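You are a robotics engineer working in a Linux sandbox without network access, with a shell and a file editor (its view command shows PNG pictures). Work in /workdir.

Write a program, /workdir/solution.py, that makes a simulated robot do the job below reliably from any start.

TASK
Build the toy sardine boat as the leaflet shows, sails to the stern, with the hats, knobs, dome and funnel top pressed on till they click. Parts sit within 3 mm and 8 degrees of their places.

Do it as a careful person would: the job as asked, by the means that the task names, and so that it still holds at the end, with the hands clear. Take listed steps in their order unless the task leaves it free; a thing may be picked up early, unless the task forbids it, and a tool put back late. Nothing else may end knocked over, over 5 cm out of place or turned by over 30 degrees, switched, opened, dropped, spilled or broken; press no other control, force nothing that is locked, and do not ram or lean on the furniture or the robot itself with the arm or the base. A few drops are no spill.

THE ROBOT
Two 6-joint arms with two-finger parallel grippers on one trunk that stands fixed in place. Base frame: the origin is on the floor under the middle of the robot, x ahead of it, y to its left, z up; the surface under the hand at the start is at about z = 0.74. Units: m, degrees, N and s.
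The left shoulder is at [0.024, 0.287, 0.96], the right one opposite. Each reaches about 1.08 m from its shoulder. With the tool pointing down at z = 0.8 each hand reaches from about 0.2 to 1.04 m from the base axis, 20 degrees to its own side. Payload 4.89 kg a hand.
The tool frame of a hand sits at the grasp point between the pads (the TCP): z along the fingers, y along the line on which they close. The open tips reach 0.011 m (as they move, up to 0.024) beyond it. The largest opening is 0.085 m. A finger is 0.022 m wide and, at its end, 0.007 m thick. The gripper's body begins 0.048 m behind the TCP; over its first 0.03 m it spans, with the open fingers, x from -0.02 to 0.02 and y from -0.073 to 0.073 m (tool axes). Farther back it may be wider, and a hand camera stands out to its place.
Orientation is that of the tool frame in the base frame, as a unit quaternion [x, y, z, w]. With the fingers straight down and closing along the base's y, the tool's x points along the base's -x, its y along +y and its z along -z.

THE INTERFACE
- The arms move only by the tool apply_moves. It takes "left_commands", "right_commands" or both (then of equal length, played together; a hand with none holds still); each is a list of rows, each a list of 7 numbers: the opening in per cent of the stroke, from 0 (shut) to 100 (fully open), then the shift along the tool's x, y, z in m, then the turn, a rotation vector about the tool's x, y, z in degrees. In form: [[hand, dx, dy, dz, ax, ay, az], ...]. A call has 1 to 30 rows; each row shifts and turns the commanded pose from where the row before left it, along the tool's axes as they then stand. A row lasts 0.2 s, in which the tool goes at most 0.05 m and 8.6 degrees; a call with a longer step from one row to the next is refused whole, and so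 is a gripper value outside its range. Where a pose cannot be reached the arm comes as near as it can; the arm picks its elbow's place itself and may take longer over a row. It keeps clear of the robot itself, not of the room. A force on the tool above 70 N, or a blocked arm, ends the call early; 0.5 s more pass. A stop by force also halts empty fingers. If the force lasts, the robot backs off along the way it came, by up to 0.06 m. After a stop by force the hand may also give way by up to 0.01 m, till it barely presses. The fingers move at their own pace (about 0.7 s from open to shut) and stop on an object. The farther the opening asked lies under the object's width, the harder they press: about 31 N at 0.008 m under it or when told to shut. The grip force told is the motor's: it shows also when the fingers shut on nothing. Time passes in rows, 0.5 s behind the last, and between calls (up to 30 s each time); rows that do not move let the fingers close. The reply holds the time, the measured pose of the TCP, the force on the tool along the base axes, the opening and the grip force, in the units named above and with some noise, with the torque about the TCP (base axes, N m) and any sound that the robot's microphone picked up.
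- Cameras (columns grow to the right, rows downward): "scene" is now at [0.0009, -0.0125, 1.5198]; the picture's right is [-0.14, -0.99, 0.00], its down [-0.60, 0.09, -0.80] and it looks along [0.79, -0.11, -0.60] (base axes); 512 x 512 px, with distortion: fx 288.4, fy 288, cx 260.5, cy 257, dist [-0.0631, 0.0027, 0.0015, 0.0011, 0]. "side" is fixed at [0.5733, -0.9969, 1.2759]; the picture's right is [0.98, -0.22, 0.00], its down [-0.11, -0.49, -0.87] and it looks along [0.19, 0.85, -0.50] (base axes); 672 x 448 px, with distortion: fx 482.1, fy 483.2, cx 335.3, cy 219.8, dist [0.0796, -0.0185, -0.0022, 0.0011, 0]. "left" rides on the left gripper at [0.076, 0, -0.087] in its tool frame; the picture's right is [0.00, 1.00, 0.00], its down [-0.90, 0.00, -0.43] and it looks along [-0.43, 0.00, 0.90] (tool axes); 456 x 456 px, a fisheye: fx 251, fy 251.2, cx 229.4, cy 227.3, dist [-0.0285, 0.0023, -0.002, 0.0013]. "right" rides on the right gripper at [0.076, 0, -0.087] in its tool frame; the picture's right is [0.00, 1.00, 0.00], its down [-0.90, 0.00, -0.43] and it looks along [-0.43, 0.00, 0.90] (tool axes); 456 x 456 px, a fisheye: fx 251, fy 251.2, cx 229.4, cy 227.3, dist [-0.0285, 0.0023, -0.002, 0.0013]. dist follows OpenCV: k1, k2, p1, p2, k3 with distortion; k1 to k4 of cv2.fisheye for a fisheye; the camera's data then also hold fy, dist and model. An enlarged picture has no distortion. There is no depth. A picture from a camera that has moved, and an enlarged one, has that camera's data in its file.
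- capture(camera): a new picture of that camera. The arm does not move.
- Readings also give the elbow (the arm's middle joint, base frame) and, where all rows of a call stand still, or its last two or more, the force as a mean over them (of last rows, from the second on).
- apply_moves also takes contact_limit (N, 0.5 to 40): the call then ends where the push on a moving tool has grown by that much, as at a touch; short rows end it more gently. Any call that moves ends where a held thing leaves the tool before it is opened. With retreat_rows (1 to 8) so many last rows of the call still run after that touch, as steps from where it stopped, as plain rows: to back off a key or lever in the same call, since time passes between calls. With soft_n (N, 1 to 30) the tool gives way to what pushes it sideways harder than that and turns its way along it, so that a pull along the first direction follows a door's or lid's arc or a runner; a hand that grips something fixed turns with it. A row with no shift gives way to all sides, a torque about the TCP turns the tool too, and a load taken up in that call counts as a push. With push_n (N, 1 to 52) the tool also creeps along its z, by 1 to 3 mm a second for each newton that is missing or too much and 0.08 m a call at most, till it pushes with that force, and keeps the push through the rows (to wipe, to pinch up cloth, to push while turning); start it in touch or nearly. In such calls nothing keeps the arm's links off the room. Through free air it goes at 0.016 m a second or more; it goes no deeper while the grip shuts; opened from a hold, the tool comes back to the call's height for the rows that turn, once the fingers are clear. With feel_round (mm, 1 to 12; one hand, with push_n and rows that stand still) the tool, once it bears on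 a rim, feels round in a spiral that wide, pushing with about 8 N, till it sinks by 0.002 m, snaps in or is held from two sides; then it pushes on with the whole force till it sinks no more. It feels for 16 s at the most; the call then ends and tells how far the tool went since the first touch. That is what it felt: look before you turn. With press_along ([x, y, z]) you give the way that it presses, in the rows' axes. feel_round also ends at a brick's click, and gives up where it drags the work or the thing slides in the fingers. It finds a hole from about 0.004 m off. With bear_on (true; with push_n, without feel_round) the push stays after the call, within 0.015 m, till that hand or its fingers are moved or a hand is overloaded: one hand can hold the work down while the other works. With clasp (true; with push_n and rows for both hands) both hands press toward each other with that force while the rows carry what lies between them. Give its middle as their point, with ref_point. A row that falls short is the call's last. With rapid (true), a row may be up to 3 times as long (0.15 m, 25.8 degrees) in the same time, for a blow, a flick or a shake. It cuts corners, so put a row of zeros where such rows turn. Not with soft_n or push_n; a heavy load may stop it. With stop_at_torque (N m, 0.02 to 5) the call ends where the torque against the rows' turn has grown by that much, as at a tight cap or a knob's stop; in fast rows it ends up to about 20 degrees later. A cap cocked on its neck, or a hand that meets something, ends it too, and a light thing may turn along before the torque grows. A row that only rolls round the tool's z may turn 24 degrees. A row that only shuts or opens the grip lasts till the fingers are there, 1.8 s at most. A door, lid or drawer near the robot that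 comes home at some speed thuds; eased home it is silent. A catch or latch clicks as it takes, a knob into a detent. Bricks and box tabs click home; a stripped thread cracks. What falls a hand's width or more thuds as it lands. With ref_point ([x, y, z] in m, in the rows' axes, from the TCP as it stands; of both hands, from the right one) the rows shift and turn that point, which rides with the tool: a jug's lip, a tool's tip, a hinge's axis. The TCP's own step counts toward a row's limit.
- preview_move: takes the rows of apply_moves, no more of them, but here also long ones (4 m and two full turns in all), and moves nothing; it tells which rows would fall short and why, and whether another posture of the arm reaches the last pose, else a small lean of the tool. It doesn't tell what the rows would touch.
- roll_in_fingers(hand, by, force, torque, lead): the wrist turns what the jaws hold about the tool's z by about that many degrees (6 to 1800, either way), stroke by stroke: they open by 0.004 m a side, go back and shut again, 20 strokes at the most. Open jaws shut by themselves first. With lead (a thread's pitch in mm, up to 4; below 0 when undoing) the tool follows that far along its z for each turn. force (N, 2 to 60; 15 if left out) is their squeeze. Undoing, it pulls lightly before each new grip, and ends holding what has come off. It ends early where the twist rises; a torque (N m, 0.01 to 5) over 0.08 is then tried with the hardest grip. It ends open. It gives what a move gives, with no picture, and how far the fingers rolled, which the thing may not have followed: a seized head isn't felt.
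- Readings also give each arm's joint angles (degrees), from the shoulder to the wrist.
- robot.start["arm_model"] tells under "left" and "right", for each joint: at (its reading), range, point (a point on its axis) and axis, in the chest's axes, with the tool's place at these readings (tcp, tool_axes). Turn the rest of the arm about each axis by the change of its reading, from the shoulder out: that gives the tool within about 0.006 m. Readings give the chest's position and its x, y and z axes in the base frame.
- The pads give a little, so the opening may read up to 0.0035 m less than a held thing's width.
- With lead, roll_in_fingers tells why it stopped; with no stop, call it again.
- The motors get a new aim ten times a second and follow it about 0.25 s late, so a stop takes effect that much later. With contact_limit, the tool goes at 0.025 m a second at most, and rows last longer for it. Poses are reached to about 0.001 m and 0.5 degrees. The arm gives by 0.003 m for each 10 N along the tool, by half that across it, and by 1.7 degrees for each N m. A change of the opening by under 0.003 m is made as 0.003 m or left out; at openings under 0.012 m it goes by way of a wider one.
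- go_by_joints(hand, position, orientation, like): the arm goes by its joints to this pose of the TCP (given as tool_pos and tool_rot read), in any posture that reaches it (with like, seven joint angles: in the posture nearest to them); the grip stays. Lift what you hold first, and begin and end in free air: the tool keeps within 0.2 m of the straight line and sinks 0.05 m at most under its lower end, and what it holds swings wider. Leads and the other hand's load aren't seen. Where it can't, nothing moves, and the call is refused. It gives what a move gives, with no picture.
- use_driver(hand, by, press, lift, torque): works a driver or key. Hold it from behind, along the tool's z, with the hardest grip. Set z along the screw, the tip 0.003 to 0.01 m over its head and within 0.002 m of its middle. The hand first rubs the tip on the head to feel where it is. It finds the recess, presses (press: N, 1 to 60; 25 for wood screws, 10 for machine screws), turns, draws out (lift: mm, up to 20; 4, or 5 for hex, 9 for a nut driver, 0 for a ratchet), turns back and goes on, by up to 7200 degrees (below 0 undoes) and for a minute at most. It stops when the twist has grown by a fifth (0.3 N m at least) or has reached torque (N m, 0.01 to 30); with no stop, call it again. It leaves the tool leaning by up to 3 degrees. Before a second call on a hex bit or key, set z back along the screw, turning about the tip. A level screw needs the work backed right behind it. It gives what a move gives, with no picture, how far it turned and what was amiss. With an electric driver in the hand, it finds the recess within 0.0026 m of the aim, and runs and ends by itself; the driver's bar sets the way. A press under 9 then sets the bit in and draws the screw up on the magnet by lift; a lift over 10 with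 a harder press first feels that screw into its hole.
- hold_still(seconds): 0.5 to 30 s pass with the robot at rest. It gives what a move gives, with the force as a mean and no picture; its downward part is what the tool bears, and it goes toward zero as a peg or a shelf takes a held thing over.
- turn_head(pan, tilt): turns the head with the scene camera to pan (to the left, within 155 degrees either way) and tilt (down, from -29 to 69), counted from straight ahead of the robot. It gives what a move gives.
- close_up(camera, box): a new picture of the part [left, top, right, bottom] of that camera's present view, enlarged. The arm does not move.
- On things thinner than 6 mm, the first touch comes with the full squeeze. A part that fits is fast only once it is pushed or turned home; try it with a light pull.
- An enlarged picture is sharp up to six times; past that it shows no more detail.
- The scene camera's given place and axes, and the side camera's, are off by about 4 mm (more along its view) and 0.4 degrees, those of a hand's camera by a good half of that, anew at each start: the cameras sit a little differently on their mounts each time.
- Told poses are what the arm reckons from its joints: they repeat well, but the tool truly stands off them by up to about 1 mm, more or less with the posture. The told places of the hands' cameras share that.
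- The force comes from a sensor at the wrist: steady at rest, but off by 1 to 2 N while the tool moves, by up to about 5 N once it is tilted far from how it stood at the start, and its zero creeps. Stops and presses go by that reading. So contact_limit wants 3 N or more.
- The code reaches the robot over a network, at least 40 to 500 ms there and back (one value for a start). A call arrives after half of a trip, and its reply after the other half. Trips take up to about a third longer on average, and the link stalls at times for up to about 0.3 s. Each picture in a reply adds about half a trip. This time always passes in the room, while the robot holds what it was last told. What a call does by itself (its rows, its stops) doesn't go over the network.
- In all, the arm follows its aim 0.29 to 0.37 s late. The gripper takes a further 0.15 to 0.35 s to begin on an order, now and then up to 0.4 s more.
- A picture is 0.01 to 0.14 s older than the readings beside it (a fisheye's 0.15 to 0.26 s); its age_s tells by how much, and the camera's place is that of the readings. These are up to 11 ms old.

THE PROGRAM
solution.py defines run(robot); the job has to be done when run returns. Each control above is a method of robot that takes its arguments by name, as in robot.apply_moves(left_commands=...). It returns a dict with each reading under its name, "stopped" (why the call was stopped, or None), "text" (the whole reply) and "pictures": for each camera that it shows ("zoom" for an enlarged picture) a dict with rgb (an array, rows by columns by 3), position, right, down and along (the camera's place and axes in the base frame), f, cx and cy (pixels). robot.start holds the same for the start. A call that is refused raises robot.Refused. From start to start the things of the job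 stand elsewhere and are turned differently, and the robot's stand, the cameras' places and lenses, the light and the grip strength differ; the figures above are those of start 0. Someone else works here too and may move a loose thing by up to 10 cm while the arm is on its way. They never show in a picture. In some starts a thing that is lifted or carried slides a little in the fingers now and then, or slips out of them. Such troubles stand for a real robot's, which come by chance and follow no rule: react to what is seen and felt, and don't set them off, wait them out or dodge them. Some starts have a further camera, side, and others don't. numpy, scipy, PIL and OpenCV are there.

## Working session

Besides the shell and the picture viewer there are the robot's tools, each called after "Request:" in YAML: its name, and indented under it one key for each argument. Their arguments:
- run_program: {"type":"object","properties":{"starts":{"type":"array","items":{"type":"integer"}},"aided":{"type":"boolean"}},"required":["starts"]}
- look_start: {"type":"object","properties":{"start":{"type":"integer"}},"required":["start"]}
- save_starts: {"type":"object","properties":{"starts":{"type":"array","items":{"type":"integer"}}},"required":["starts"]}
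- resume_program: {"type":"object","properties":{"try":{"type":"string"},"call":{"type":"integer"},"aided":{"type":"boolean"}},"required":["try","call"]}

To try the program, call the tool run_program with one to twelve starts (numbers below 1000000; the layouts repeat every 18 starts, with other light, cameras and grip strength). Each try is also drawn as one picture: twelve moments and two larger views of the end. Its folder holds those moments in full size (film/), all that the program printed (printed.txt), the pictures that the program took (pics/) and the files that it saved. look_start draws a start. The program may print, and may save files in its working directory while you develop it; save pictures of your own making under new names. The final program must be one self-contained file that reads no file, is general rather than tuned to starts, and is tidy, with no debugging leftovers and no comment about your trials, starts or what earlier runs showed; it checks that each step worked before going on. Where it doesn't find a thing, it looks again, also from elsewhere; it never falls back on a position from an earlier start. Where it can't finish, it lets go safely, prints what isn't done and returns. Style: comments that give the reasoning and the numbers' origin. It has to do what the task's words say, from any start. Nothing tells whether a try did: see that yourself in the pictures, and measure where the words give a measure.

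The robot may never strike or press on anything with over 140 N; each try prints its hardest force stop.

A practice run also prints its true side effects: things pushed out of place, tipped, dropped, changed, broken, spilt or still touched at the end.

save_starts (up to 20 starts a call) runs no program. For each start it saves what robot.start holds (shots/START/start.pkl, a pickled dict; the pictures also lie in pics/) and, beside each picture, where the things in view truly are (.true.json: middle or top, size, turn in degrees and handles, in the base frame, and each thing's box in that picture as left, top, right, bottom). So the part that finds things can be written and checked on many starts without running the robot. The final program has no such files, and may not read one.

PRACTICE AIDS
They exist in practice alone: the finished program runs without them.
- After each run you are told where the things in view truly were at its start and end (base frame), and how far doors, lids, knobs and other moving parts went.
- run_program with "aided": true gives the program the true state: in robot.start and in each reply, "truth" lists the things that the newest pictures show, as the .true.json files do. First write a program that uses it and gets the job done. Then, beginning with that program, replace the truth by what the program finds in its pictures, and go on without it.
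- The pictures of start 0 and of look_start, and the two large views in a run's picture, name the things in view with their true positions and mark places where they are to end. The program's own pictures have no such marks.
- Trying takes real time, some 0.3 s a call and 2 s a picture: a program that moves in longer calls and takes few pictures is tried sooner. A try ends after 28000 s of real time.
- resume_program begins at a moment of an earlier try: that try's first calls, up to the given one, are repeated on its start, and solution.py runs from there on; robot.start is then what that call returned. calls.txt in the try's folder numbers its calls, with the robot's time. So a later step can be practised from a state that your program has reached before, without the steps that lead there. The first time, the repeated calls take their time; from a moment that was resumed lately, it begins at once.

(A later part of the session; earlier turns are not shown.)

```bash
cd /workdir && ls && cat mk.sh && wc -l src/*.py && cat src/i_job.py
```

```text
ba.py
dev.py
dims.py
feas.py
feas2.py
fitdev.py
gba.py
hb.py
hb2.py
hfit.py
hullG.json
hullfit.py
hullviews.pkl
kin0.py
lib0.py
lib1.py
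lib2.py
mk.sh
mont.py
o1.txt
o2.txt
ov.py
padfit.py
pics
prof.py
prof_load.py
rect.py
runs
shots
solution.py
src
src_old17
start0
summ.py
summ.txt
survey_lib.py
t1.py
t2.py
t3.py
v
x1.py
#!/bin/bash
# mk.sh [final | state.pkl [extra.py]]
cd /workdir
if [ "$1" = final ]; then cat src/[a-y]_*.py > solution.py; else cat src/[a-z]_*.py > solution.py
 for f in "$@"; do case $f in *.pkl) echo "STATE = '$(base64 -w0 $f)'" >> solution.py;; *.py) cat $f >> solution.py;; esac; done
fi
python3 -c "import ast;ast.parse(open('solution.py').read())" && wc -l solution.py
  286 src/a_geom.py
  161 src/b_kit.py
  156 src/c_reach.py
  140 src/d_fit.py
  138 src/e_find.py
  142 src/f_plan.py
  157 src/g_arm.py
  185 src/h_bench.py
  350 src/i_job.py
  127 src/z_debug.py
 1842 total


# ---------------------------------------------------------------------------
# Handling a part
# ---------------------------------------------------------------------------

CUBE = np.array(list(itertools.product((-1, 1), (-1, 1), (0, 1))))
CLEAR = 0.7  # with this share of its edges found, a fit needs no second opinion


def upright(T):
    return level(*T[:3, 3], yaw_of(T))


class Hands(Bench):
    def visibility(self, arm, thing, T):
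        """The share of a thing that other things would leave in view of the camera from a tool pose."""
        counts = [len(edges_seen(arm.view(things, T), thing, thing.T)[0]) for things in (self.things(), [])]
        return counts[0] / max(counts[1], 30)

    def pictures_of(self, arm, thing):
        """A close-up of a thing, after one of its top if it is tall."""
        P = apply(thing.T, thing.shape.corners())
        views = [P[P[:, 2] > P[:, 2].max() - 0.03], P] if np.ptp(P[:, 2]) > 0.1 else [P]
        return [arm.look((P[:, None] + CUBE[::2] * 8 * MM).reshape(-1, 3), self.things()) for P in views]

    def sight(self, arm, part):
        """Measure a loose part from close by."""
        pictures = self.pictures_of(arm, part)
        if part.holder:
            T, support = locate(pictures, part, (4, 4, 0.7, 2, 2, 4), 8 * MM)
        else:
            T, support = locate(pictures, part, (5, 5, 0.7, 0.05, 0.05, 5), 8 * MM, (-4, 0, 4) if part.period else (0,))
        if support < SURE:
            raise Setback(f'the {part.name} is not where it was')
        part.T = T

    def pick(self, part, transfer):
        arm, grip, twist = self.arms[transfer.side], transfer.grip, level(0, 0, 0, transfer.twist)
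        part.T = transfer.pick @ transfer.hold @ inverse(twist)
        arm.jaws = gape(grip, transfer.twist)
        hovers = [raised(transfer.pick, headroom(part, grip) + 0.02 * k) for k in range(6)]
        hovers = [T for T in hovers if joints(arm.side, T, 3) is not None]
        self.travel(arm, max(hovers, key=lambda T: min(0.8, self.visibility(arm, part, T))))
        self.sight(arm, part)
        tool = part.T @ twist @ inverse(transfer.hold)
        above = raised(tool, headroom(part, grip) - 8 * MM)
        arm.go(straight(arm.aimed, above, 0.02))
        if arm.follow(straight(above, tool, 4 * MM) + [tool], contact_limit=4) and arm.T[2, 3] > tool[2, 3] + 2 * MM:
            arm.go(straight(arm.aimed, above, 0.01))
            raise Setback(f'the fingers met something beside the {part.name}')
        arm.resync()
        arm.set_jaws(0)
        part.T = part.T @ twist
        arm.part, arm.grip, arm.hold = part, grip, inverse(arm.T) @ part.T
        arm.hold[1, 3] -= apply(arm.hold, (0, 0, grip.low * MM))[1]  # the jaws centre it
        if not -3 < arm.opening - grip.width < 2:
            self.release(arm)
            raise Setback(f'the jaws did not close on the {part.name}')
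        lifted = raised(upright(part.T) @ inverse(arm.hold), 1 * MM)
        clear = raised(lifted, 0.03 if part.holder else 0.01)
        arm.go(straight(arm.aimed, lifted, 2 * MM) + straight(lifted, clear, 6 * MM))

    def release(self, arm):
        part, arm.part = arm.part, None
        arm.set_jaws(max(arm.opening, arm.grip.width) + RELEASE)
        arm.resync()
        arm.go(straight(arm.aimed, raised(arm.aimed, headroom(part, arm.grip) - 5 * MM), 0.01))

    def check_hold(self, arm, pictures):
        """Measure how the part sits in the fingers; tell whether it was seen there."""
        part, axes = arm.part, arm.T[:3, :3]
        part.T = arm.T @ arm.hold
        centre = apply(part.T, (0, 0, (arm.grip.low + 3) * MM))
        spread = (1.5, 0.3, 1.5, 1, 2, 3) if part.holder else (1.5, 0.3, 1, 0.4, 1, 0.5)
        T, support = refine(pictures, part, part.T, spread, axes, centre, (4 if part.holder else 1.5) * MM)
        if support < CLEAR:
            # It may have slid between the pads, or swung about the line on which they close.
            swung = [nudged(part.T, np.r_[0, 0, 0, np.radians(a) * axes[:, 1]], centre) for a in range(-30, 31, 3)]
            for begin in search(pictures[-1 if part.holder else 0], part, swung, 0.01, 1 * MM, axes.T[::2]):
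                slid, better = refine(pictures, part, begin, (3, 0.3, 3, 0.6, 4, 1), axes, centre, 2 * MM)
                if better > support + 0.08:
                    T, support = slid, better
        if support > SEEN:
            part.T, arm.hold = T, inverse(arm.T) @ T
        return support > SEEN

    def line_up(self, arm, place):
        """Look at the part in the hand and at where it goes, in the same pictures, so that their errors cancel."""
        part, host, things = arm.part, place.host, self.things()
        mouth = apply(host.T @ place.seat, CUBE * (0.015, 0.015, -min(0.02, place.depth)) + place.depth * UP)
        P = apply(part.T, part.shape.corners())
        pictures = [arm.look(np.vstack([mouth, P[P[:, 2] < part.T[2, 3] + 0.06]]), things)]
        if part.holder:
            pictures.append(arm.look(P, things))
        elif host is self.hull:
            pictures.append(arm.look(apply(host.T, np.r_[place.seat[:2, 3], 0] + CUBE * (0.1, 0.06, 0.02)), things))
        elif host in self.sails:
            pictures.append(arm.look(apply(host.T, host.shape.corners()), things))
        if not self.check_hold(arm, pictures) and host is not BARE_TABLE:
            raise Setback(f'the {part.name} is not seen in the fingers')
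        for picture in pictures:
            picture.screens = arm.screens(things)
        if host is self.hull:
            self.sight_hull(pictures, (2, 2, 0.7, 0.25, 0.25, 0.6), 10 * MM)
        elif host is not BARE_TABLE:
            lean = 1.5 if host in self.sails else 0.7
            T, support = locate(pictures, host, (1.5, 1.5, 0.6, lean, lean, 3), 5 * MM)
            if support < SEEN:
                raise Setback(f'the {host.name} is not where it was')
            host.T = T

    def approach(self, arm, place):
        """The tool's pose over a place, with the part as it is held and turned as suits the arm best; or None."""
        part, relief, G = arm.part, Relief(self.things(arm.part)), inverse(arm.hold)
        # The hold is never quite the planned one, so the limits are eased: the part may
        # be let go 1.5 mm high, or up to 10 mm high if that is only to set it down.
        for drop in (1.5 * MM,) if place.depth else (1.5 * MM, 5 * MM, 10 * MM):
            goal, lift = raised(place.host.T @ landing(place, arm.grip), drop), place.depth + HOVER - drop
            for _, tool in stances(relief, arm.side, part, goal, G, arm.grip.width + RELEASE - 2, lift, leeway=3):
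                if route(relief, arm.side, arm.aimed, raised(tool, lift), arm.opening, part, arm.hold):
                    return raised(tool, lift)
        return None

    def bring(self, arm, place):
        """Carry the part over its place and line it up; give the pose, in the host's frame, at which to let it go."""
        for _ in range(3):
            over = self.approach(arm, place)
            if over is None:
                break
            self.travel(arm, over)
            spot = landing(place, arm.grip)
            spot = spot @ level(0, 0, 0, yaw_of(inverse(place.host.T @ spot) @ over @ arm.hold))
            self.line_up(arm, place)
            # A small correction leaves the planned margins as they are; a large one has to be planned anew.
            change = gap(over, place.host.T @ raised(spot, place.depth + HOVER) @ inverse(arm.hold))
            if norm(change[:3]) < 6 * MM and norm(change[3:]) < np.radians(4):
                return spot
        raise Setback(f'the {arm.part.name}, as it is held, cannot be brought to its place')

    def lower(self, arm, goal, depth, home):
        """Slide the part down its pegs or into its socket, to the tool pose `goal` or until it catches for good.

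        Gives the height at which it stopped, and the force reading in free air.
        """
        arm.settle(raised(goal, depth + 3 * MM))
        zero = arm.force

        def height():
            return arm.T[2, 3] - goal[2, 3]

        for _ in range(3):
            # Slowly through the mouth, where it may catch, and faster from there on.
            slow = np.arange(height() - 1 * MM, max(-1 * MM, depth - 4 * MM), -1.25 * MM)
            fast = np.arange(min(depth - 4 * MM, height() - 1 * MM), -1 * MM, -3 * MM)
            arm.follow([raised(arm.aimed, h - height()) for h in (*slow, *fast, -1 * MM, -1 * MM)], contact_limit=5)
            caught = height()
            if caught < home or not depth:
                break
            # Pegs and sockets are chamfered: leant on lightly, a part that has caught shows the way in.
            arm.press(zero, (5, 7, 8, 8), 2 * MM)
            if height() > caught - 1 * MM:
                break
        return height(), zero

    def put(self, arm, place):
        part = arm.part
        snaps = part.clicks and place is part.place
        home = place.depth - 3 * MM if snaps else 2 * MM  # a cap is pressed the rest of the way
        # The hull slides at 3 N, so a part that misses is lifted and tried 1.5 mm aside, never rubbed about.
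        for miss in [np.zeros(3)] * 2 + [turn('z', angle) @ (1.5 * MM, 0, 0) for angle in (0, 180, 60, 240, 120, 300)]:
            spot = self.bring(arm, place)
            arm.clicked = False
            height, zero = self.lower(arm, place.host.T @ shifted(spot, miss) @ inverse(arm.hold), place.depth, home)
            if height < home or not place.depth:
                break
            arm.go(straight(arm.aimed, raised(arm.aimed, place.depth + HOVER - height), 5 * MM))
        else:
            raise Setback(f'the {part.name} does not go on')
        if snaps:
            arm.press(zero, (9, 13, 17, 21, 25), height + 1 * MM)
        part.T = place.host.T @ place.seat @ level(0, 0, 0, yaw_of(inverse(landing(place, arm.grip)) @ spot))
        part.placed = place is part.place
        if part.holder and not part.placed:
            other = next(sail for sail in self.sails if sail.holder is place.host)
            part.holder, other.holder = other.holder, part.holder
        self.release(arm)
        if part.placed:
            self.make_sure(arm, part)

    def make_sure(self, arm, part):
        """See that a part sits on its seat, and press it home if it stands proud or has not clicked."""
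        seat = part.T
        for last in (False, False, True):
            if part.clicks and arm.clicked:
                return
            T, support = locate(self.pictures_of(arm, part), part, (0.7, 0.7, 2, 2, 2, 3), 4 * MM)
            # One view tells the height to about 1 mm and the tilt to about 1.5 degrees.
            if not part.clicks and support > SEEN and abs(T[2, 3] - seat[2, 3]) < 2.5 * MM and tilt_of(T) < 5:
                return
            if last or support < LIKELY:
                break
            self.press_on_top(arm, part, (12, 20, 27, 34, 41, 48, 52, 52) if part.clicks else (6, 9))
        part.placed = False
        raise Setback(f'the {part.name} is not home')

    def press_on_top(self, arm, part, forces):
        """Press a part down with the shut fingertips: held between the pads, it would slide at about 20 N."""
        top = part.shape.corners()[:, 2].max() / MM
        relief = Relief(self.things(part))
        ways = cheapest_first([(abs(pitch) / 10, grip_pose(heading, pitch, 0, top, touch=True))
                               for pitch in PITCHES for heading in ((0, 90) if part.period else (0,))],
                              lambda G: itertools.islice(stances(relief, arm.side, part, part.T, G, 12, 0.015), 1))
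        for _, tool in itertools.islice(ways, 1):
            arm.jaws = 0
            self.travel(arm, raised(tool, 0.015))
            arm.settle(raised(tool, 9 * MM))
            zero = arm.force
            arm.follow(straight(arm.aimed, raised(arm.aimed, -12 * MM), 1.5 * MM), contact_limit=4)
            arm.press(zero, forces, 8 * MM)
            arm.go(straight(arm.aimed, raised(tool, 0.015), 5 * MM))
            arm.set_jaws(arm.grip.width + PLAY)


# ---------------------------------------------------------------------------
# Building the boat
# ---------------------------------------------------------------------------

AWKWARD = 6.5  # above this cost, a transfer is worth splitting into two easy ones
PATIENCE = 6  # setbacks with one part before giving up


def standing(part, place):
    """A stand-in for the part as it will be at a place."""
    stand_in = copy.copy(part)
    stand_in.T = place.host.T @ place.seat
    return stand_in


class Job(Hands):
    def stopovers(self, part, things):
        """Places where a part could wait to be gripped anew, the handiest first."""
        if part.holder:
            taken = [sail.holder for sail in self.sails if sail is not part and not sail.placed]
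            return [Place(sail.holder, level(0, 0, PLATE, yaw), 20 * MM) for sail in self.sails for yaw in (0, 180)
                    if sail.holder not in taken and sail.holder.T is not None]
        goal = self.hull.T @ part.place.seat if part.place.host is self.hull else self.hull.T
        spots = np.stack(np.meshgrid(np.arange(0.5, 0.85, 0.02), np.arange(-0.7, 0.7, 0.02)), axis=-1).reshape(-1, 2)
        spots = spots[depth_in(self.top, spots) > 0.035]
        feet = np.vstack([apply(thing.T, thing.shape.edges[::4, :3])[:, :2] for thing in things])
        free = np.array([norm(feet - spot).min() for spot in spots]) - norm(part.shape.corners()[:, :2]).max()
        # Room for the fingers counts most; then nearness to both shoulders and to the part's place.
        cost = -np.minimum(free, 0.05) * 10 + spots[:, 0] + 0.5 * np.abs(spots[:, 1] - goal[1, 3] / 2)
        chosen = []
        for spot in spots[free > 0.02][np.argsort(cost[free > 0.02])]:
            if len(chosen) < 5 and all(norm(spot - other) > 0.08 for other in chosen):
                chosen.append(spot)
        return [Place(BARE_TABLE, level(x, y, TABLE, yaw), 0) for x, y in chosen for yaw in range(0, part.period or 1, 30)]

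    def relay(self, part, place, now, then, limit=np.inf):
        """The stopover and the transfer to it, among the things `now`, that lets the part go on among those `then`."""
        stops, now, then, best = self.stopovers(part, now), Relief(now), Relief(then), None
        for stop in stops if within_reach(part, now) else ():
            first = direct(part, part.T, stop, now)
            onward = first and first[0] < limit and direct(part, stop.host.T @ stop.seat, place, then)
            if onward and onward[0] < limit:
                best, limit = (stop, first[1]), max(first[0], onward[0]) - 0.5
                if limit < 3:
                    break
        return best

    def carry(self, part, place, transfer):
        self.pick(part, transfer)
        self.put(self.arms[transfer.side], place)

    def fetch(self, part, place, stand_ins):
        """Bring a part to where it can go on from among the stand-ins; first turn a sail away if that is in the way."""
        options = [(None, None)] + [(sail, stop) for sail in self.loose() if sail.holder and sail is not part
                                    and sail.T is not None for stop in self.stopovers(sail, [])]
        for sail, stop in options:
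            turned = {sail: standing(sail, stop)} if sail else {}
            now = [turned.get(thing, thing) for thing in self.things(part)]
            aside = sail and direct(sail, sail.T, stop, Relief(self.things(sail)))
            move = (aside or not sail) and self.relay(part, place, now, [stand_ins.get(t, t) for t in now])
            if move:
                if sail:
                    self.carry(sail, stop, aside[1])
                return self.carry(part, *move)

    def fetch_early(self):
        """Go through the build in thought, and fetch now what the growing boat would put out of reach."""
        aboard = {}
        for part in self.parts:
            place = part.place._replace(host=aboard.get(part.place.host, part.place.host))
            then = [aboard.get(thing, thing) for thing in self.things(part)]
            if not (part.placed or part.T is None or direct(part, part.T, place, Relief(then))
                    or self.relay(part, place, then, then)):
                self.fetch(part, place, aboard)
            aboard[part] = standing(part, place)

    def advance(self, part):
        """Take a part to its place, or to a stopover on the way there."""
        if part.T is None:
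            raise Setback(f'the {part.name} is not to be seen')
        things = self.things(part)
        cost, transfer = direct(part, part.T, part.place, Relief(things)) or (np.inf, None)
        split = cost > AWKWARD and self.relay(part, part.place, things, things, cost - 1)
        if not split and transfer is None:
            raise Setback(f'no grip takes the {part.name} to its place')
        self.carry(part, *(split or (part.place, transfer)))

    def empty_hands(self):
        """After a setback, set down what is still held, so that it can be taken anew."""
        for arm in self.arms.values():
            if arm.part:
                arm.read(self.robot.hold_still(seconds=1))  # empty jaws need this long to shut
                arm.grip = arm.grip._replace(width=arm.opening, tilt=0)
            if arm.part and arm.opening < 2:
                arm.part.T, arm.part = None, None
            if arm.part:
                stops = self.stopovers(arm.part, self.things(arm.part))
                stop = next((stop for stop in stops if self.approach(arm, stop) is not None), None)
                if stop is None:
                    raise Setback(f'there is nowhere to set the {arm.part.name} down')
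                self.put(arm, stop)

    def build(self):
        setbacks, in_doubt = collections.Counter(), True
        self.calibrate()
        for part in self.parts:
            while not part.placed and setbacks[part] < PATIENCE:
                try:
                    if in_doubt:
                        self.empty_hands()
                        self.survey()
                        self.fetch_early()
                        in_doubt = False
                    self.advance(part)
                except Setback as setback:
                    print(f'Setback: {setback}.')
                    setbacks[part] += 1
                    in_doubt = True
            if not part.placed:
                break
        self.empty_hands()
        self.park(*self.arms.values())


def run(robot):
    Job(robot).build()
```

Request:
run_program:
  starts: [200,201,202,203,204,205,206,207,208,209,210,211]

```text
start 200: the program ran to its end; ended at 1301 s after 665 calls; force stops 0; side effects: none; picture: runs/019_start200/film.png
truly, at the start (base frame, m): boat hull middle [0.905, 0.233, 0.805], turned 92.0 degrees; boat cabin middle [0.674, 0.704, 0.752], turned 74.0 degrees; boat wheelhouse middle [0.983, 0.599, 0.751], turned -141.0 degrees; wheelhouse roof middle [0.788, 0.606, 0.744], turned 21.0 degrees; boat funnel middle [0.751, 0.201, 0.753], turned -106.0 degrees; red boat lamp middle [0.762, 0.511, 0.749], turned 144.0 degrees; green boat lamp middle [0.71, 0.035, 0.749], turned 115.0 degrees; boat lifebuoy middle [0.735, 0.415, 0.744], turned 64.0 degrees; sardine block middle [0.974, -0.088, 0.749], turned -83.0 degrees; sardine block middle [0.774, 0.283, 0.749], turned 12.0 degrees; toy skipper middle [0.673, -0.019, 0.764], turned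 -117.0 degrees; toy deckhand middle [1.005, -0.012, 0.764], turned 160.0 degrees; main sail middle [0.864, -0.107, 0.844], turned 175.0 degrees; mizzen sail middle [0.862, 0.493, 0.82], turned 176.0 degrees; funnel top middle [0.654, 0.491, 0.746], turned -120.0 degrees; radar dome middle [0.746, 0.153, 0.751], turned 20.0 degrees
truly, at the end (base frame, m): boat hull middle [0.905, 0.235, 0.805], turned 92.0 degrees; boat cabin middle [0.906, 0.176, 0.794], turned -88.0 degrees; boat wheelhouse middle [0.907, 0.176, 0.817], turned 93.0 degrees; wheelhouse roof middle [0.907, 0.175, 0.832], turned -89.0 degrees; boat funnel middle [0.907, 0.156, 0.849], turned -148.0 degrees; red boat lamp middle [0.863, 0.33, 0.791], turned 124.0 degrees; green boat lamp middle [0.939, 0.332, 0.791], turned 117.0 degrees; boat lifebuoy middle [0.899, 0.385, 0.786], turned 94.0 degrees; sardine block middle [0.904, 0.247, 0.791], turned -88.0 degrees; sardine block middle [0.903, 0.284, 0.791], turned -88.0 degrees; toy skipper middle [0.942, 0.102, 0.806], turned -162.0 degrees; toy deckhand middle [0.876, 0.101, 0.806], turned 100.0 degrees; main sail middle [0.889, 0.494, 0.844], turned 177.0 degrees; mizzen sail middle [0.911, 0.032, 0.85], turned 92.0 degrees; funnel top middle [0.907, 0.156, 0.868], turned -115.0 degrees; radar dome middle [0.906, 0.194, 0.847], turned -2.0 degrees
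Setback: the main sail does not go on.
Setback: the hull is not to be seen.
Setback: the hull is not to be seen.
Setback: the hull is not to be seen.
Setback: the hull is not to be seen.
Setback: the hull is not to be seen.

start 201: the program ran to its end; ended at 868 s after 379 calls; force stops 0; side effects: none; picture: runs/019_start201/film.png
truly, at the start (base frame, m): boat hull middle [0.888, 0.025, 0.805], turned -89.0 degrees; boat cabin middle [0.707, 0.128, 0.752], turned 107.0 degrees; boat wheelhouse middle [1.009, 0.388, 0.751], turned 171.0 degrees; wheelhouse roof middle [0.873, 0.449, 0.744], turned -142.0 degrees; boat funnel middle [0.757, 0.265, 0.753], turned 158.0 degrees; red boat lamp middle [0.675, -0.049, 0.749], turned -149.0 degrees; green boat lamp middle [0.741, -0.301, 0.749], turned -166.0 degrees; boat lifebuoy middle [0.724, -0.093, 0.744], turned -25.0 degrees; sardine block middle [0.988, -0.272, 0.749], turned -11.0 degrees; sardine block middle [0.686, -0.311, 0.749], turned 100.0 degrees; toy skipper middle [0.658, -0.189, 0.764], turned 71.0 degrees; toy deckhand middle [0.745, -0.369, 0.764], turned -28.0 degrees; main sail middle [0.875, -0.321, 0.844], turned 173.0 degrees; mizzen sail middle [0.823, 0.336, 0.82], turned 170.0 degrees; funnel top middle [0.91, 0.288, 0.746], turned -135.0 degrees; radar dome middle [0.74, 0.036, 0.751], turned -176.0 degrees
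truly, at the end (base frame, m): boat hull middle [0.887, 0.026, 0.805], turned -89.0 degrees; boat cabin middle [0.885, 0.087, 0.794], turned 91.0 degrees; boat wheelhouse middle [0.885, 0.087, 0.817], turned 91.0 degrees; wheelhouse roof middle [0.885, 0.087, 0.832], turned 92.0 degrees; boat funnel middle [0.885, 0.105, 0.849], turned 160.0 degrees; red boat lamp middle [0.926, -0.069, 0.791], turned -158.0 degrees; green boat lamp middle [0.851, -0.071, 0.791], turned -116.0 degrees; boat lifebuoy middle [0.891, -0.124, 0.786], turned 9.0 degrees; sardine block middle [0.888, -0.023, 0.791], turned -89.0 degrees; sardine block middle [0.887, 0.015, 0.791], turned -88.0 degrees; toy skipper middle [0.851, 0.16, 0.806], turned 16.0 degrees; toy deckhand middle [0.917, 0.161, 0.806], turned -57.0 degrees; main sail middle [0.888, -0.023, 0.874], turned -89.0 degrees; mizzen sail middle [0.882, 0.229, 0.85], turned -88.0 degrees; funnel top middle [0.885, 0.105, 0.868], turned -70.0 degrees; radar dome middle [0.886, 0.067, 0.847], turned 123.0 degrees
Setback: the jaws did not close on the roof.

start 202: the program ran to its end; ended at 862 s after 375 calls; force stops 0; side effects: none; picture: runs/019_start202/film.png
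truly, at the start (base frame, m): boat hull middle [0.872, -0.046, 0.805], turned -92.0 degrees; boat cabin middle [0.672, 0.266, 0.752], turned -50.0 degrees; boat wheelhouse middle [0.69, 0.384, 0.751], turned 27.0 degrees; wheelhouse roof middle [0.81, 0.384, 0.744], turned 166.0 degrees; boat funnel middle [0.868, 0.525, 0.753], turned 102.0 degrees; red boat lamp middle [0.736, -0.125, 0.749], turned -18.0 degrees; green boat lamp middle [0.69, 0.01, 0.749], turned -22.0 degrees; boat lifebuoy middle [0.762, 0.006, 0.744], turned 1.0 degrees; sardine block middle [0.706, -0.193, 0.749], turned -111.0 degrees; sardine block middle [0.745, 0.089, 0.749], turned 63.0 degrees; toy skipper middle [0.93, -0.479, 0.764], turned 68.0 degrees; toy deckhand middle [0.803, -0.41, 0.764], turned -174.0 degrees; main sail middle [0.992, -0.382, 0.844], turned -157.0 degrees; mizzen sail middle [0.877, 0.275, 0.82], turned 167.0 degrees; funnel top middle [0.899, 0.204, 0.746], turned -67.0 degrees; radar dome middle [0.669, 0.156, 0.751], turned 16.0 degrees
truly, at the end (base frame, m): boat hull middle [0.867, -0.043, 0.805], turned -91.0 degrees; boat cabin middle [0.868, 0.017, 0.794], turned -91.0 degrees; boat wheelhouse middle [0.868, 0.018, 0.817], turned -90.0 degrees; wheelhouse roof middle [0.868, 0.018, 0.832], turned 89.0 degrees; boat funnel middle [0.868, 0.036, 0.849], turned 75.0 degrees; red boat lamp middle [0.903, -0.139, 0.791], turned -37.0 degrees; green boat lamp middle [0.827, -0.138, 0.791], turned -40.0 degrees; boat lifebuoy middle [0.865, -0.193, 0.786], turned 46.0 degrees; sardine block middle [0.866, -0.092, 0.791], turned -91.0 degrees; sardine block middle [0.866, -0.054, 0.791], turned 89.0 degrees; toy skipper middle [0.836, 0.092, 0.806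], turned 51.0 degrees; toy deckhand middle [0.902, 0.091, 0.806], turned -67.0 degrees; main sail middle [0.866, -0.092, 0.874], turned -91.0 degrees; mizzen sail middle [0.871, 0.159, 0.85], turned -91.0 degrees; funnel top middle [0.869, 0.036, 0.868], turned -173.0 degrees; radar dome middle [0.868, -0.002, 0.847], turned 43.0 degrees

start 203: the program ran to its end; ended at 904 s after 370 calls; force stops 0; side effects: none; picture: runs/019_start203/film.png
truly, at the start (base frame, m): boat hull middle [0.93, 0.043, 0.805], turned -94.0 degrees; boat cabin middle [0.924, 0.461, 0.752], turned 37.0 degrees; boat wheelhouse middle [0.745, 0.29, 0.751], turned -156.0 degrees; wheelhouse roof middle [0.67, 0.421, 0.744], turned -164.0 degrees; boat funnel middle [0.736, 0.212, 0.753], turned -44.0 degrees; red boat lamp middle [0.85, 0.373, 0.749], turned 131.0 degrees; green boat lamp middle [0.797, 0.158, 0.749], turned -164.0 degrees; boat lifebuoy middle [0.738, 0.156, 0.744], turned 1.0 degrees; sardine block middle [0.754, -0.364, 0.749], turned 159.0 degrees; sardine block middle [0.954, -0.239, 0.749], turned 154.0 degrees; toy skipper middle [0.759, 0.057, 0.764], turned 175.0 degrees; toy deckhand middle [0.722, -0.052, 0.764], turned -26.0 degrees; main sail middle [0.788, -0.28, 0.844], turned 149.0 degrees; mizzen sail middle [0.974, 0.352, 0.82], turned -176.0 degrees; funnel top middle [0.679, 0.163, 0.746], turned 5.0 degrees; radar dome middle [0.807, -0.091, 0.751], turned -55.0 degrees
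truly, at the end (base frame, m): boat hull middle [0.929, 0.044, 0.805], turned -93.0 degrees; boat cabin middle [0.932, 0.104, 0.794], turned 87.0 degrees; boat wheelhouse middle [0.931, 0.104, 0.817], turned -93.0 degrees; wheelhouse roof middle [0.931, 0.104, 0.832], turned -93.0 degrees; boat funnel middle [0.933, 0.123, 0.849], turned -64.0 degrees; red boat lamp middle [0.961, -0.053, 0.791], turned 90.0 degrees; green boat lamp middle [0.885, -0.049, 0.791], turned 171.0 degrees; boat lifebuoy middle [0.919, -0.105, 0.786], turned 12.0 degrees; sardine block middle [0.926, -0.005, 0.791], turned -93.0 degrees; sardine block middle [0.927, 0.033, 0.791], turned -93.0 degrees; toy skipper middle [0.904, 0.18, 0.806], turned 113.0 degrees; toy deckhand middle [0.97, 0.176, 0.806], turned -72.0 degrees; main sail middle [0.926, -0.005, 0.874], turned -93.0 degrees; mizzen sail middle [0.941, 0.247, 0.85], turned -93.0 degrees; funnel top middle [0.933, 0.123, 0.868], turned 2.0 degrees; radar dome middle [0.931, 0.085, 0.847], turned -100.0 degrees
Setback: the wheelhouse is not where it was.
Setback: no grip takes the lifebuoy to its place.

start 204: the program ran to its end; ended at 777 s after 359 calls; force stops 0; side effects: none; picture: runs/019_start204/film.png
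truly, at the start (base frame, m): boat hull middle [0.893, 0.074, 0.805], turned -91.0 degrees; boat cabin middle [0.711, 0.509, 0.752], turned -117.0 degrees; boat wheelhouse middle [1.052, 0.423, 0.751], turned -125.0 degrees; wheelhouse roof middle [0.707, 0.119, 0.744], turned 24.0 degrees; boat funnel middle [0.798, 0.53, 0.753], turned 31.0 degrees; red boat lamp middle [0.686, 0.244, 0.749], turned -136.0 degrees; green boat lamp middle [0.768, -0.066, 0.749], turned -114.0 degrees; boat lifebuoy middle [0.737, -0.015, 0.744], turned -110.0 degrees; sardine block middle [0.837, -0.257, 0.749], turned 91.0 degrees; sardine block middle [0.801, -0.192, 0.749], turned 79.0 degrees; toy skipper middle [0.717, -0.279, 0.764], turned 11.0 degrees; toy deckhand middle [0.801, 0.006, 0.764], turned 1.0 degrees; main sail middle [0.938, -0.354, 0.844], turned -157.0 degrees; mizzen sail middle [0.852, 0.354, 0.82], turned 167.0 degrees; funnel top middle [0.751, 0.217, 0.746], turned -112.0 degrees; radar dome middle [0.773, 0.429, 0.751], turned 34.0 degrees
truly, at the end (base frame, m): boat hull middle [0.893, 0.074, 0.805], turned -91.0 degrees; boat cabin middle [0.894, 0.135, 0.794], turned -91.0 degrees; boat wheelhouse middle [0.894, 0.134, 0.817], turned -91.0 degrees; wheelhouse roof middle [0.894, 0.135, 0.832], turned -91.0 degrees; boat funnel middle [0.894, 0.153, 0.849], turned 90.0 degrees; red boat lamp middle [0.929, -0.022, 0.791], turned -149.0 degrees; green boat lamp middle [0.853, -0.021, 0.791], turned -121.0 degrees; boat lifebuoy middle [0.891, -0.076, 0.786], turned -79.0 degrees; sardine block middle [0.893, 0.064, 0.791], turned -91.0 degrees; sardine block middle [0.892, 0.026, 0.791], turned 89.0 degrees; toy skipper middle [0.862, 0.209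, 0.806], turned 13.0 degrees; toy deckhand middle [0.929, 0.207, 0.806], turned 46.0 degrees; main sail middle [0.892, 0.025, 0.874], turned -91.0 degrees; mizzen sail middle [0.896, 0.277, 0.85], turned -91.0 degrees; funnel top middle [0.894, 0.153, 0.868], turned -109.0 degrees; radar dome middle [0.894, 0.115, 0.847], turned -28.0 degrees

start 205: the program ran to its end; ended at 1218 s after 494 calls; force stops 0; side effects: none; picture: runs/019_start205/film.png
truly, at the start (base frame, m): boat hull middle [0.947, 0.143, 0.805], turned 93.0 degrees; boat cabin middle [0.746, 0.524, 0.752], turned 15.0 degrees; boat wheelhouse middle [0.719, 0.385, 0.751], turned 159.0 degrees; wheelhouse roof middle [0.858, 0.529, 0.744], turned -153.0 degrees; boat funnel middle [0.794, 0.038, 0.753], turned -8.0 degrees; red boat lamp middle [0.802, 0.213, 0.749], turned -21.0 degrees; green boat lamp middle [0.716, 0.237, 0.749], turned 41.0 degrees; boat lifebuoy middle [0.717, 0.142, 0.744], turned -93.0 degrees; sardine block middle [0.84, -0.131, 0.749], turned 39.0 degrees; sardine block middle [0.905, -0.335, 0.749], turned -27.0 degrees; toy skipper middle [0.778, -0.406, 0.764], turned -157.0 degrees; toy deckhand middle [0.84, 0.121, 0.764], turned 35.0 degrees; main sail middle [1.012, -0.182, 0.844], turned 145.0 degrees; mizzen sail middle [0.878, 0.403, 0.82], turned 168.0 degrees; funnel top middle [0.747, 0.62, 0.746], turned -88.0 degrees; radar dome middle [0.705, 0.307, 0.751], turned 86.0 degrees
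truly, at the end (base frame, m): boat hull middle [0.945, 0.144, 0.805], turned 92.0 degrees; boat cabin middle [0.948, 0.085, 0.794], turned 92.0 degrees; boat wheelhouse middle [0.947, 0.085, 0.817], turned 92.0 degrees; wheelhouse roof middle [0.947, 0.085, 0.832], turned -88.0 degrees; boat funnel middle [0.948, 0.066, 0.849], turned -28.0 degrees; red boat lamp middle [0.904, 0.239, 0.791], turned -17.0 degrees; green boat lamp middle [0.979, 0.242, 0.791], turned 31.0 degrees; boat lifebuoy middle [0.939, 0.294, 0.786], turned -121.0 degrees; sardine block middle [0.943, 0.193, 0.791], turned -88.0 degrees; sardine block middle [0.944, 0.156, 0.791], turned -88.0 degrees; toy skipper middle [0.983, 0.012, 0.806], turned -108.0 degrees; toy deckhand middle [0.918, 0.009, 0.806], turned 49.0 degrees; main sail middle [0.944, 0.194, 0.874], turned 92.0 degrees; mizzen sail middle [0.953, -0.059, 0.85], turned 92.0 degrees; funnel top middle [0.948, 0.065, 0.868], turned -155.0 degrees; radar dome middle [0.947, 0.103, 0.847], turned 33.0 degrees
Setback: the cabin has slipped.
Setback: the cabin is not where it was.
Setback: the funnel, as it is held, cannot be brought to its place.
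Setback: the blue knob has slipped.
Setback: the blue knob is not where it was.
Setback: the blue knob is not where it was.
Setback: the blue knob is not where it was.
Setback: the blue knob is not where it was.
Setback: the blue knob, as it is held, cannot be brought to its place.

start 206: the program ran to its end; ended at 757 s after 339 calls; force stops 0; side effects: none; picture: runs/019_start206/film.png
truly, at the start (base frame, m): boat hull middle [0.902, 0.122, 0.805], turned -94.0 degrees; boat cabin middle [0.719, 0.438, 0.752], turned 173.0 degrees; boat wheelhouse middle [0.721, 0.152, 0.751], turned -113.0 degrees; wheelhouse roof middle [0.704, 0.275, 0.744], turned 45.0 degrees; boat funnel middle [0.735, 0.565, 0.753], turned 170.0 degrees; red boat lamp middle [0.788, 0.375, 0.749], turned 111.0 degrees; green boat lamp middle [0.659, 0.135, 0.749], turned -127.0 degrees; boat lifebuoy middle [0.701, 0.03, 0.744], turned 31.0 degrees; sardine block middle [0.734, -0.271, 0.749], turned 13.0 degrees; sardine block middle [0.711, -0.075, 0.749], turned 152.0 degrees; toy skipper middle [0.797, -0.006, 0.764], turned -29.0 degrees; toy deckhand middle [0.72, -0.368, 0.764], turned -37.0 degrees; main sail middle [0.938, -0.174, 0.844], turned 170.0 degrees; mizzen sail middle [0.855, 0.447, 0.82], turned 159.0 degrees; funnel top middle [0.913, 0.527, 0.746], turned 176.0 degrees; radar dome middle [0.679, 0.373, 0.751], turned -72.0 degrees
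truly, at the end (base frame, m): boat hull middle [0.9, 0.123, 0.805], turned -93.0 degrees; boat cabin middle [0.903, 0.183, 0.794], turned 87.0 degrees; boat wheelhouse middle [0.903, 0.184, 0.817], turned 87.0 degrees; wheelhouse roof middle [0.903, 0.184, 0.832], turned -93.0 degrees; boat funnel middle [0.905, 0.202, 0.849], turned 147.0 degrees; red boat lamp middle [0.932, 0.026, 0.791], turned 95.0 degrees; green boat lamp middle [0.856, 0.03, 0.791], turned -126.0 degrees; boat lifebuoy middle [0.892, -0.026, 0.786], turned -90.0 degrees; sardine block middle [0.897, 0.075, 0.791], turned -93.0 degrees; sardine block middle [0.899, 0.113, 0.791], turned 87.0 degrees; toy skipper middle [0.875, 0.259, 0.806], turned -109.0 degrees; toy deckhand middle [0.941, 0.256, 0.806], turned -83.0 degrees; main sail middle [0.898, 0.074, 0.874], turned -93.0 degrees; mizzen sail middle [0.911, 0.326, 0.85], turned -93.0 degrees; funnel top middle [0.904, 0.202, 0.868], turned 157.0 degrees; radar dome middle [0.902, 0.164, 0.847], turned -137.0 degrees

start 207: the program ran to its end; ended at 758 s after 341 calls; force stops 0; side effects: none; picture: runs/019_start207/film.png
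truly, at the start (base frame, m): boat hull middle [0.914, 0.073, 0.805], turned -73.0 degrees; boat cabin middle [0.709, 0.373, 0.752], turned 94.0 degrees; boat wheelhouse middle [0.738, 0.117, 0.751], turned -158.0 degrees; wheelhouse roof middle [0.807, 0.391, 0.744], turned -79.0 degrees; boat funnel middle [0.693, 0.508, 0.753], turned -91.0 degrees; red boat lamp middle [0.678, 0.185, 0.749], turned -66.0 degrees; green boat lamp middle [0.712, -0.242, 0.749], turned -77.0 degrees; boat lifebuoy middle [0.71, -0.152, 0.744], turned -38.0 degrees; sardine block middle [0.755, -0.321, 0.749], turned 58.0 degrees; sardine block middle [0.851, -0.191, 0.749], turned 43.0 degrees; toy skipper middle [0.746, -0.05, 0.764], turned 163.0 degrees; toy deckhand middle [0.67, -0.352, 0.764], turned 22.0 degrees; main sail middle [1.042, -0.204, 0.844], turned -142.0 degrees; mizzen sail middle [0.957, 0.365, 0.82], turned -154.0 degrees; funnel top middle [0.637, 0.311, 0.746], turned -124.0 degrees; radar dome middle [0.718, 0.007, 0.751], turned 136.0 degrees
truly, at the end (base frame, m): boat hull middle [0.914, 0.073, 0.805], turned -73.0 degrees; boat cabin middle [0.895, 0.131, 0.794], turned 107.0 degrees; boat wheelhouse middle [0.895, 0.131, 0.817], turned 107.0 degrees; wheelhouse roof middle [0.895, 0.131, 0.832], turned -73.0 degrees; boat funnel middle [0.89, 0.148, 0.849], turned -135.0 degrees; red boat lamp middle [0.978, -0.008, 0.791], turned -73.0 degrees; green boat lamp middle [0.905, -0.03, 0.791], turned -66.0 degrees; boat lifebuoy middle [0.958, -0.07, 0.786], turned 8.0 degrees; sardine block middle [0.917, 0.062, 0.791], turned 107.0 degrees; sardine block middle [0.928, 0.027, 0.791], turned 107.0 degrees; toy skipper middle [0.843, 0.192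, 0.806], turned 132.0 degrees; toy deckhand middle [0.906, 0.211, 0.806], turned 25.0 degrees; main sail middle [1.042, -0.204, 0.844], turned -142.0 degrees; mizzen sail middle [0.957, 0.365, 0.82], turned -154.0 degrees; funnel top middle [0.89, 0.149, 0.868], turned -139.0 degrees; radar dome middle [0.902, 0.112, 0.847], turned 108.0 degrees
Setback: the deckhand is not where it was.
EXC Refused('the box must be [left, top, right, bottom]')

start 208: the program ran to its end; ended at 942 s after 389 calls; force stops 0; side effects: none; picture: runs/019_start208/film.png
truly, at the start (base frame, m): boat hull middle [0.942, -0.003, 0.805], turned -90.0 degrees; boat cabin middle [1.007, 0.363, 0.752], turned 5.0 degrees; boat wheelhouse middle [0.752, -0.025, 0.751], turned -85.0 degrees; wheelhouse roof middle [0.772, 0.377, 0.744], turned -136.0 degrees; boat funnel middle [0.717, 0.275, 0.753], turned -126.0 degrees; red boat lamp middle [0.768, 0.264, 0.749], turned 141.0 degrees; green boat lamp middle [0.76, -0.158, 0.749], turned -61.0 degrees; boat lifebuoy middle [0.702, -0.273, 0.744], turned -134.0 degrees; sardine block middle [0.696, -0.146, 0.749], turned -63.0 degrees; sardine block middle [0.821, -0.127, 0.749], turned 125.0 degrees; toy skipper middle [0.771, -0.285, 0.764], turned 66.0 degrees; toy deckhand middle [0.996, -0.24, 0.764], turned 129.0 degrees; main sail middle [0.953, -0.351, 0.844], turned -160.0 degrees; mizzen sail middle [0.768, 0.196, 0.82], turned -175.0 degrees; funnel top middle [0.645, 0.018, 0.746], turned -143.0 degrees; radar dome middle [0.846, -0.057, 0.751], turned -50.0 degrees
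truly, at the end (base frame, m): boat hull middle [0.941, -0.003, 0.805], turned -91.0 degrees; boat cabin middle [0.942, 0.057, 0.794], turned -91.0 degrees; boat wheelhouse middle [0.941, 0.057, 0.817], turned -91.0 degrees; wheelhouse roof middle [0.941, 0.057, 0.832], turned -91.0 degrees; boat funnel middle [0.941, 0.076, 0.849], turned -151.0 degrees; red boat lamp middle [0.977, -0.099, 0.791], turned 164.0 degrees; green boat lamp middle [0.901, -0.098, 0.791], turned -72.0 degrees; boat lifebuoy middle [0.939, -0.153, 0.786], turned 105.0 degrees; sardine block middle [0.94, -0.014, 0.791], turned -91.0 degrees; sardine block middle [0.94, -0.052, 0.791], turned -91.0 degrees; toy skipper middle [0.91, 0.132, 0.806], turned 71.0 degrees; toy deckhand middle [0.975, 0.131, 0.806], turned 127.0 degrees; main sail middle [0.941, -0.052, 0.874], turned -91.0 degrees; mizzen sail middle [0.943, 0.199, 0.85], turned -90.0 degrees; funnel top middle [0.942, 0.076, 0.868], turned -144.0 degrees; radar dome middle [0.941, 0.038, 0.847], turned 21.0 degrees
Setback: no grip takes the lifebuoy to its place.
Setback: the gold knob is not where it was.

start 209: the program ran to its end; ended at 565 s after 328 calls; force stops 0; side effects: none; picture: runs/019_start209/film.png
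truly, at the start (base frame, m): boat hull middle [0.918, 0.137, 0.805], turned 78.0 degrees; boat cabin middle [0.752, 0.269, 0.752], turned -102.0 degrees; boat wheelhouse middle [0.98, 0.476, 0.751], turned 120.0 degrees; wheelhouse roof middle [0.716, 0.527, 0.744], turned 25.0 degrees; boat funnel middle [0.652, 0.283, 0.753], turned 13.0 degrees; red boat lamp middle [0.697, -0.034, 0.749], turned -96.0 degrees; green boat lamp middle [0.73, -0.126, 0.749], turned -3.0 degrees; boat lifebuoy middle [0.646, 0.346, 0.744], turned 170.0 degrees; sardine block middle [0.635, 0.188, 0.749], turned -162.0 degrees; sardine block middle [0.896, -0.112, 0.749], turned -177.0 degrees; toy skipper middle [0.79, -0.386, 0.764], turned -76.0 degrees; toy deckhand middle [0.985, -0.135, 0.764], turned 162.0 degrees; main sail middle [0.829, -0.243, 0.844], turned 175.0 degrees; mizzen sail middle [0.871, 0.45, 0.82], turned 166.0 degrees; funnel top middle [0.742, 0.131, 0.746], turned 129.0 degrees; radar dome middle [0.695, 0.424, 0.751], turned 34.0 degrees
truly, at the end (base frame, m): boat hull middle [0.916, 0.137, 0.805], turned 77.0 degrees; boat cabin middle [0.903, 0.078, 0.794], turned -102.0 degrees; boat wheelhouse middle [0.903, 0.078, 0.817], turned 77.0 degrees; wheelhouse roof middle [0.902, 0.078, 0.832], turned 77.0 degrees; boat funnel middle [0.899, 0.06, 0.849], turned -26.0 degrees; red boat lamp middle [0.697, -0.034, 0.749], turned -96.0 degrees; green boat lamp middle [0.73, -0.126, 0.749], turned -3.0 degrees; boat lifebuoy middle [0.646, 0.346, 0.744], turned 170.0 degrees; sardine block middle [0.918, 0.147, 0.791], turned -102.0 degrees; sardine block middle [0.926, 0.184, 0.791], turned -103.0 degrees; toy skipper middle [0.79, -0.386, 0.764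], turned -76.0 degrees; toy deckhand middle [0.985, -0.135, 0.764], turned 162.0 degrees; main sail middle [0.829, -0.243, 0.844], turned 175.0 degrees; mizzen sail middle [0.871, 0.45, 0.82], turned 166.0 degrees; funnel top middle [0.899, 0.06, 0.868], turned -112.0 degrees; radar dome middle [0.907, 0.097, 0.847], turned -57.0 degrees
Setback: no grip takes the lifebuoy to its place.
Setback: the hull is not to be seen.
Setback: the hull is not to be seen.
Setback: the hull is not to be seen.
Setback: the hull is not to be seen.
Setback: the hull is not to be seen.

start 210: the program ran to its end; ended at 1002 s after 411 calls; force stops 0; side effects: none; picture: runs/019_start210/film.png
truly, at the start (base frame, m): boat hull middle [0.979, -0.015, 0.805], turned -93.0 degrees; boat cabin middle [0.731, 0.373, 0.752], turned -84.0 degrees; boat wheelhouse middle [0.856, 0.453, 0.751], turned 141.0 degrees; wheelhouse roof middle [1.009, 0.4, 0.744], turned -58.0 degrees; boat funnel middle [0.698, 0.205, 0.753], turned 45.0 degrees; red boat lamp middle [0.853, -0.245, 0.749], turned -179.0 degrees; green boat lamp middle [0.855, 0.043, 0.749], turned -134.0 degrees; boat lifebuoy middle [0.735, -0.232, 0.744], turned -123.0 degrees; sardine block middle [0.834, -0.058, 0.749], turned -69.0 degrees; sardine block middle [0.734, -0.321, 0.749], turned -6.0 degrees; toy skipper middle [0.798, -0.116, 0.764], turned 88.0 degrees; toy deckhand middle [0.896, -0.286, 0.764], turned 37.0 degrees; main sail middle [0.95, -0.358, 0.844], turned -172.0 degrees; mizzen sail middle [0.959, 0.274, 0.82], turned -178.0 degrees; funnel top middle [0.86, 0.161, 0.746], turned -150.0 degrees; radar dome middle [0.782, 0.295, 0.751], turned 79.0 degrees
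truly, at the end (base frame, m): boat hull middle [0.978, -0.014, 0.805], turned -92.0 degrees; boat cabin middle [0.98, 0.046, 0.794], turned -93.0 degrees; boat wheelhouse middle [0.98, 0.046, 0.817], turned 88.0 degrees; wheelhouse roof middle [0.98, 0.046, 0.832], turned -92.0 degrees; boat funnel middle [0.981, 0.064, 0.849], turned 27.0 degrees; red boat lamp middle [1.011, -0.112, 0.791], turned -166.0 degrees; green boat lamp middle [0.936, -0.109, 0.791], turned -147.0 degrees; boat lifebuoy middle [0.971, -0.164, 0.786], turned -79.0 degrees; sardine block middle [0.977, -0.025, 0.791], turned 88.0 degrees; sardine block middle [0.975, -0.063, 0.791], turned 88.0 degrees; toy skipper middle [0.951, 0.121, 0.806], turned 74.0 degrees; toy deckhand middle [1.017, 0.118, 0.806], turned 83.0 degrees; main sail middle [0.976, -0.063, 0.874], turned -92.0 degrees; mizzen sail middle [0.986, 0.189, 0.85], turned -92.0 degrees; funnel top middle [0.981, 0.065, 0.868], turned -155.0 degrees; radar dome middle [0.98, 0.027, 0.847], turned 102.0 degrees
Setback: the funnel, as it is held, cannot be brought to its place.

start 211: the program ran to its end; ended at 1426 s after 541 calls; force stops 0; side effects: none; picture: runs/019_start211/film.png
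truly, at the start (base frame, m): boat hull middle [0.875, 0.076, 0.805], turned -88.0 degrees; boat cabin middle [0.725, 0.441, 0.752], turned -178.0 degrees; boat wheelhouse middle [0.899, 0.478, 0.751], turned -88.0 degrees; wheelhouse roof middle [0.798, 0.6, 0.744], turned -53.0 degrees; boat funnel middle [0.777, 0.118, 0.753], turned 97.0 degrees; red boat lamp middle [0.719, 0.118, 0.749], turned 158.0 degrees; green boat lamp middle [0.712, 0.043, 0.749], turned -1.0 degrees; boat lifebuoy middle [0.653, 0.225, 0.744], turned 128.0 degrees; sardine block middle [0.721, -0.113, 0.749], turned 92.0 degrees; sardine block middle [0.759, -0.183, 0.749], turned -74.0 degrees; toy skipper middle [0.758, 0.188, 0.764], turned -77.0 degrees; toy deckhand middle [0.959, -0.373, 0.764], turned 122.0 degrees; main sail middle [0.936, -0.298, 0.844], turned 153.0 degrees; mizzen sail middle [0.864, 0.396, 0.82], turned -174.0 degrees; funnel top middle [0.953, 0.354, 0.746], turned -17.0 degrees; radar dome middle [0.838, 0.314, 0.751], turned -117.0 degrees
truly, at the end (base frame, m): boat hull middle [0.875, 0.077, 0.805], turned -88.0 degrees; boat cabin middle [0.872, 0.137, 0.794], turned 92.0 degrees; boat wheelhouse middle [0.872, 0.137, 0.817], turned -88.0 degrees; wheelhouse roof middle [0.872, 0.137, 0.832], turned -88.0 degrees; boat funnel middle [0.871, 0.156, 0.849], turned 97.0 degrees; red boat lamp middle [0.916, -0.018, 0.791], turned 150.0 degrees; green boat lamp middle [0.84, -0.021, 0.791], turned -4.0 degrees; boat lifebuoy middle [0.88, -0.074, 0.786], turned 129.0 degrees; sardine block middle [0.876, 0.028, 0.791], turned 92.0 degrees; sardine block middle [0.875, 0.065, 0.791], turned 92.0 degrees; toy skipper middle [0.836, 0.209, 0.806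], turned -150.0 degrees; toy deckhand middle [0.902, 0.211, 0.806], turned 95.0 degrees; main sail middle [0.878, 0.027, 0.874], turned -88.0 degrees; mizzen sail middle [0.867, 0.279, 0.85], turned -87.0 degrees; funnel top middle [0.872, 0.156, 0.868], turned -33.0 degrees; radar dome middle [0.873, 0.118, 0.847], turned -133.0 degrees
Setback: the jaws did not close on the radar dome.
```

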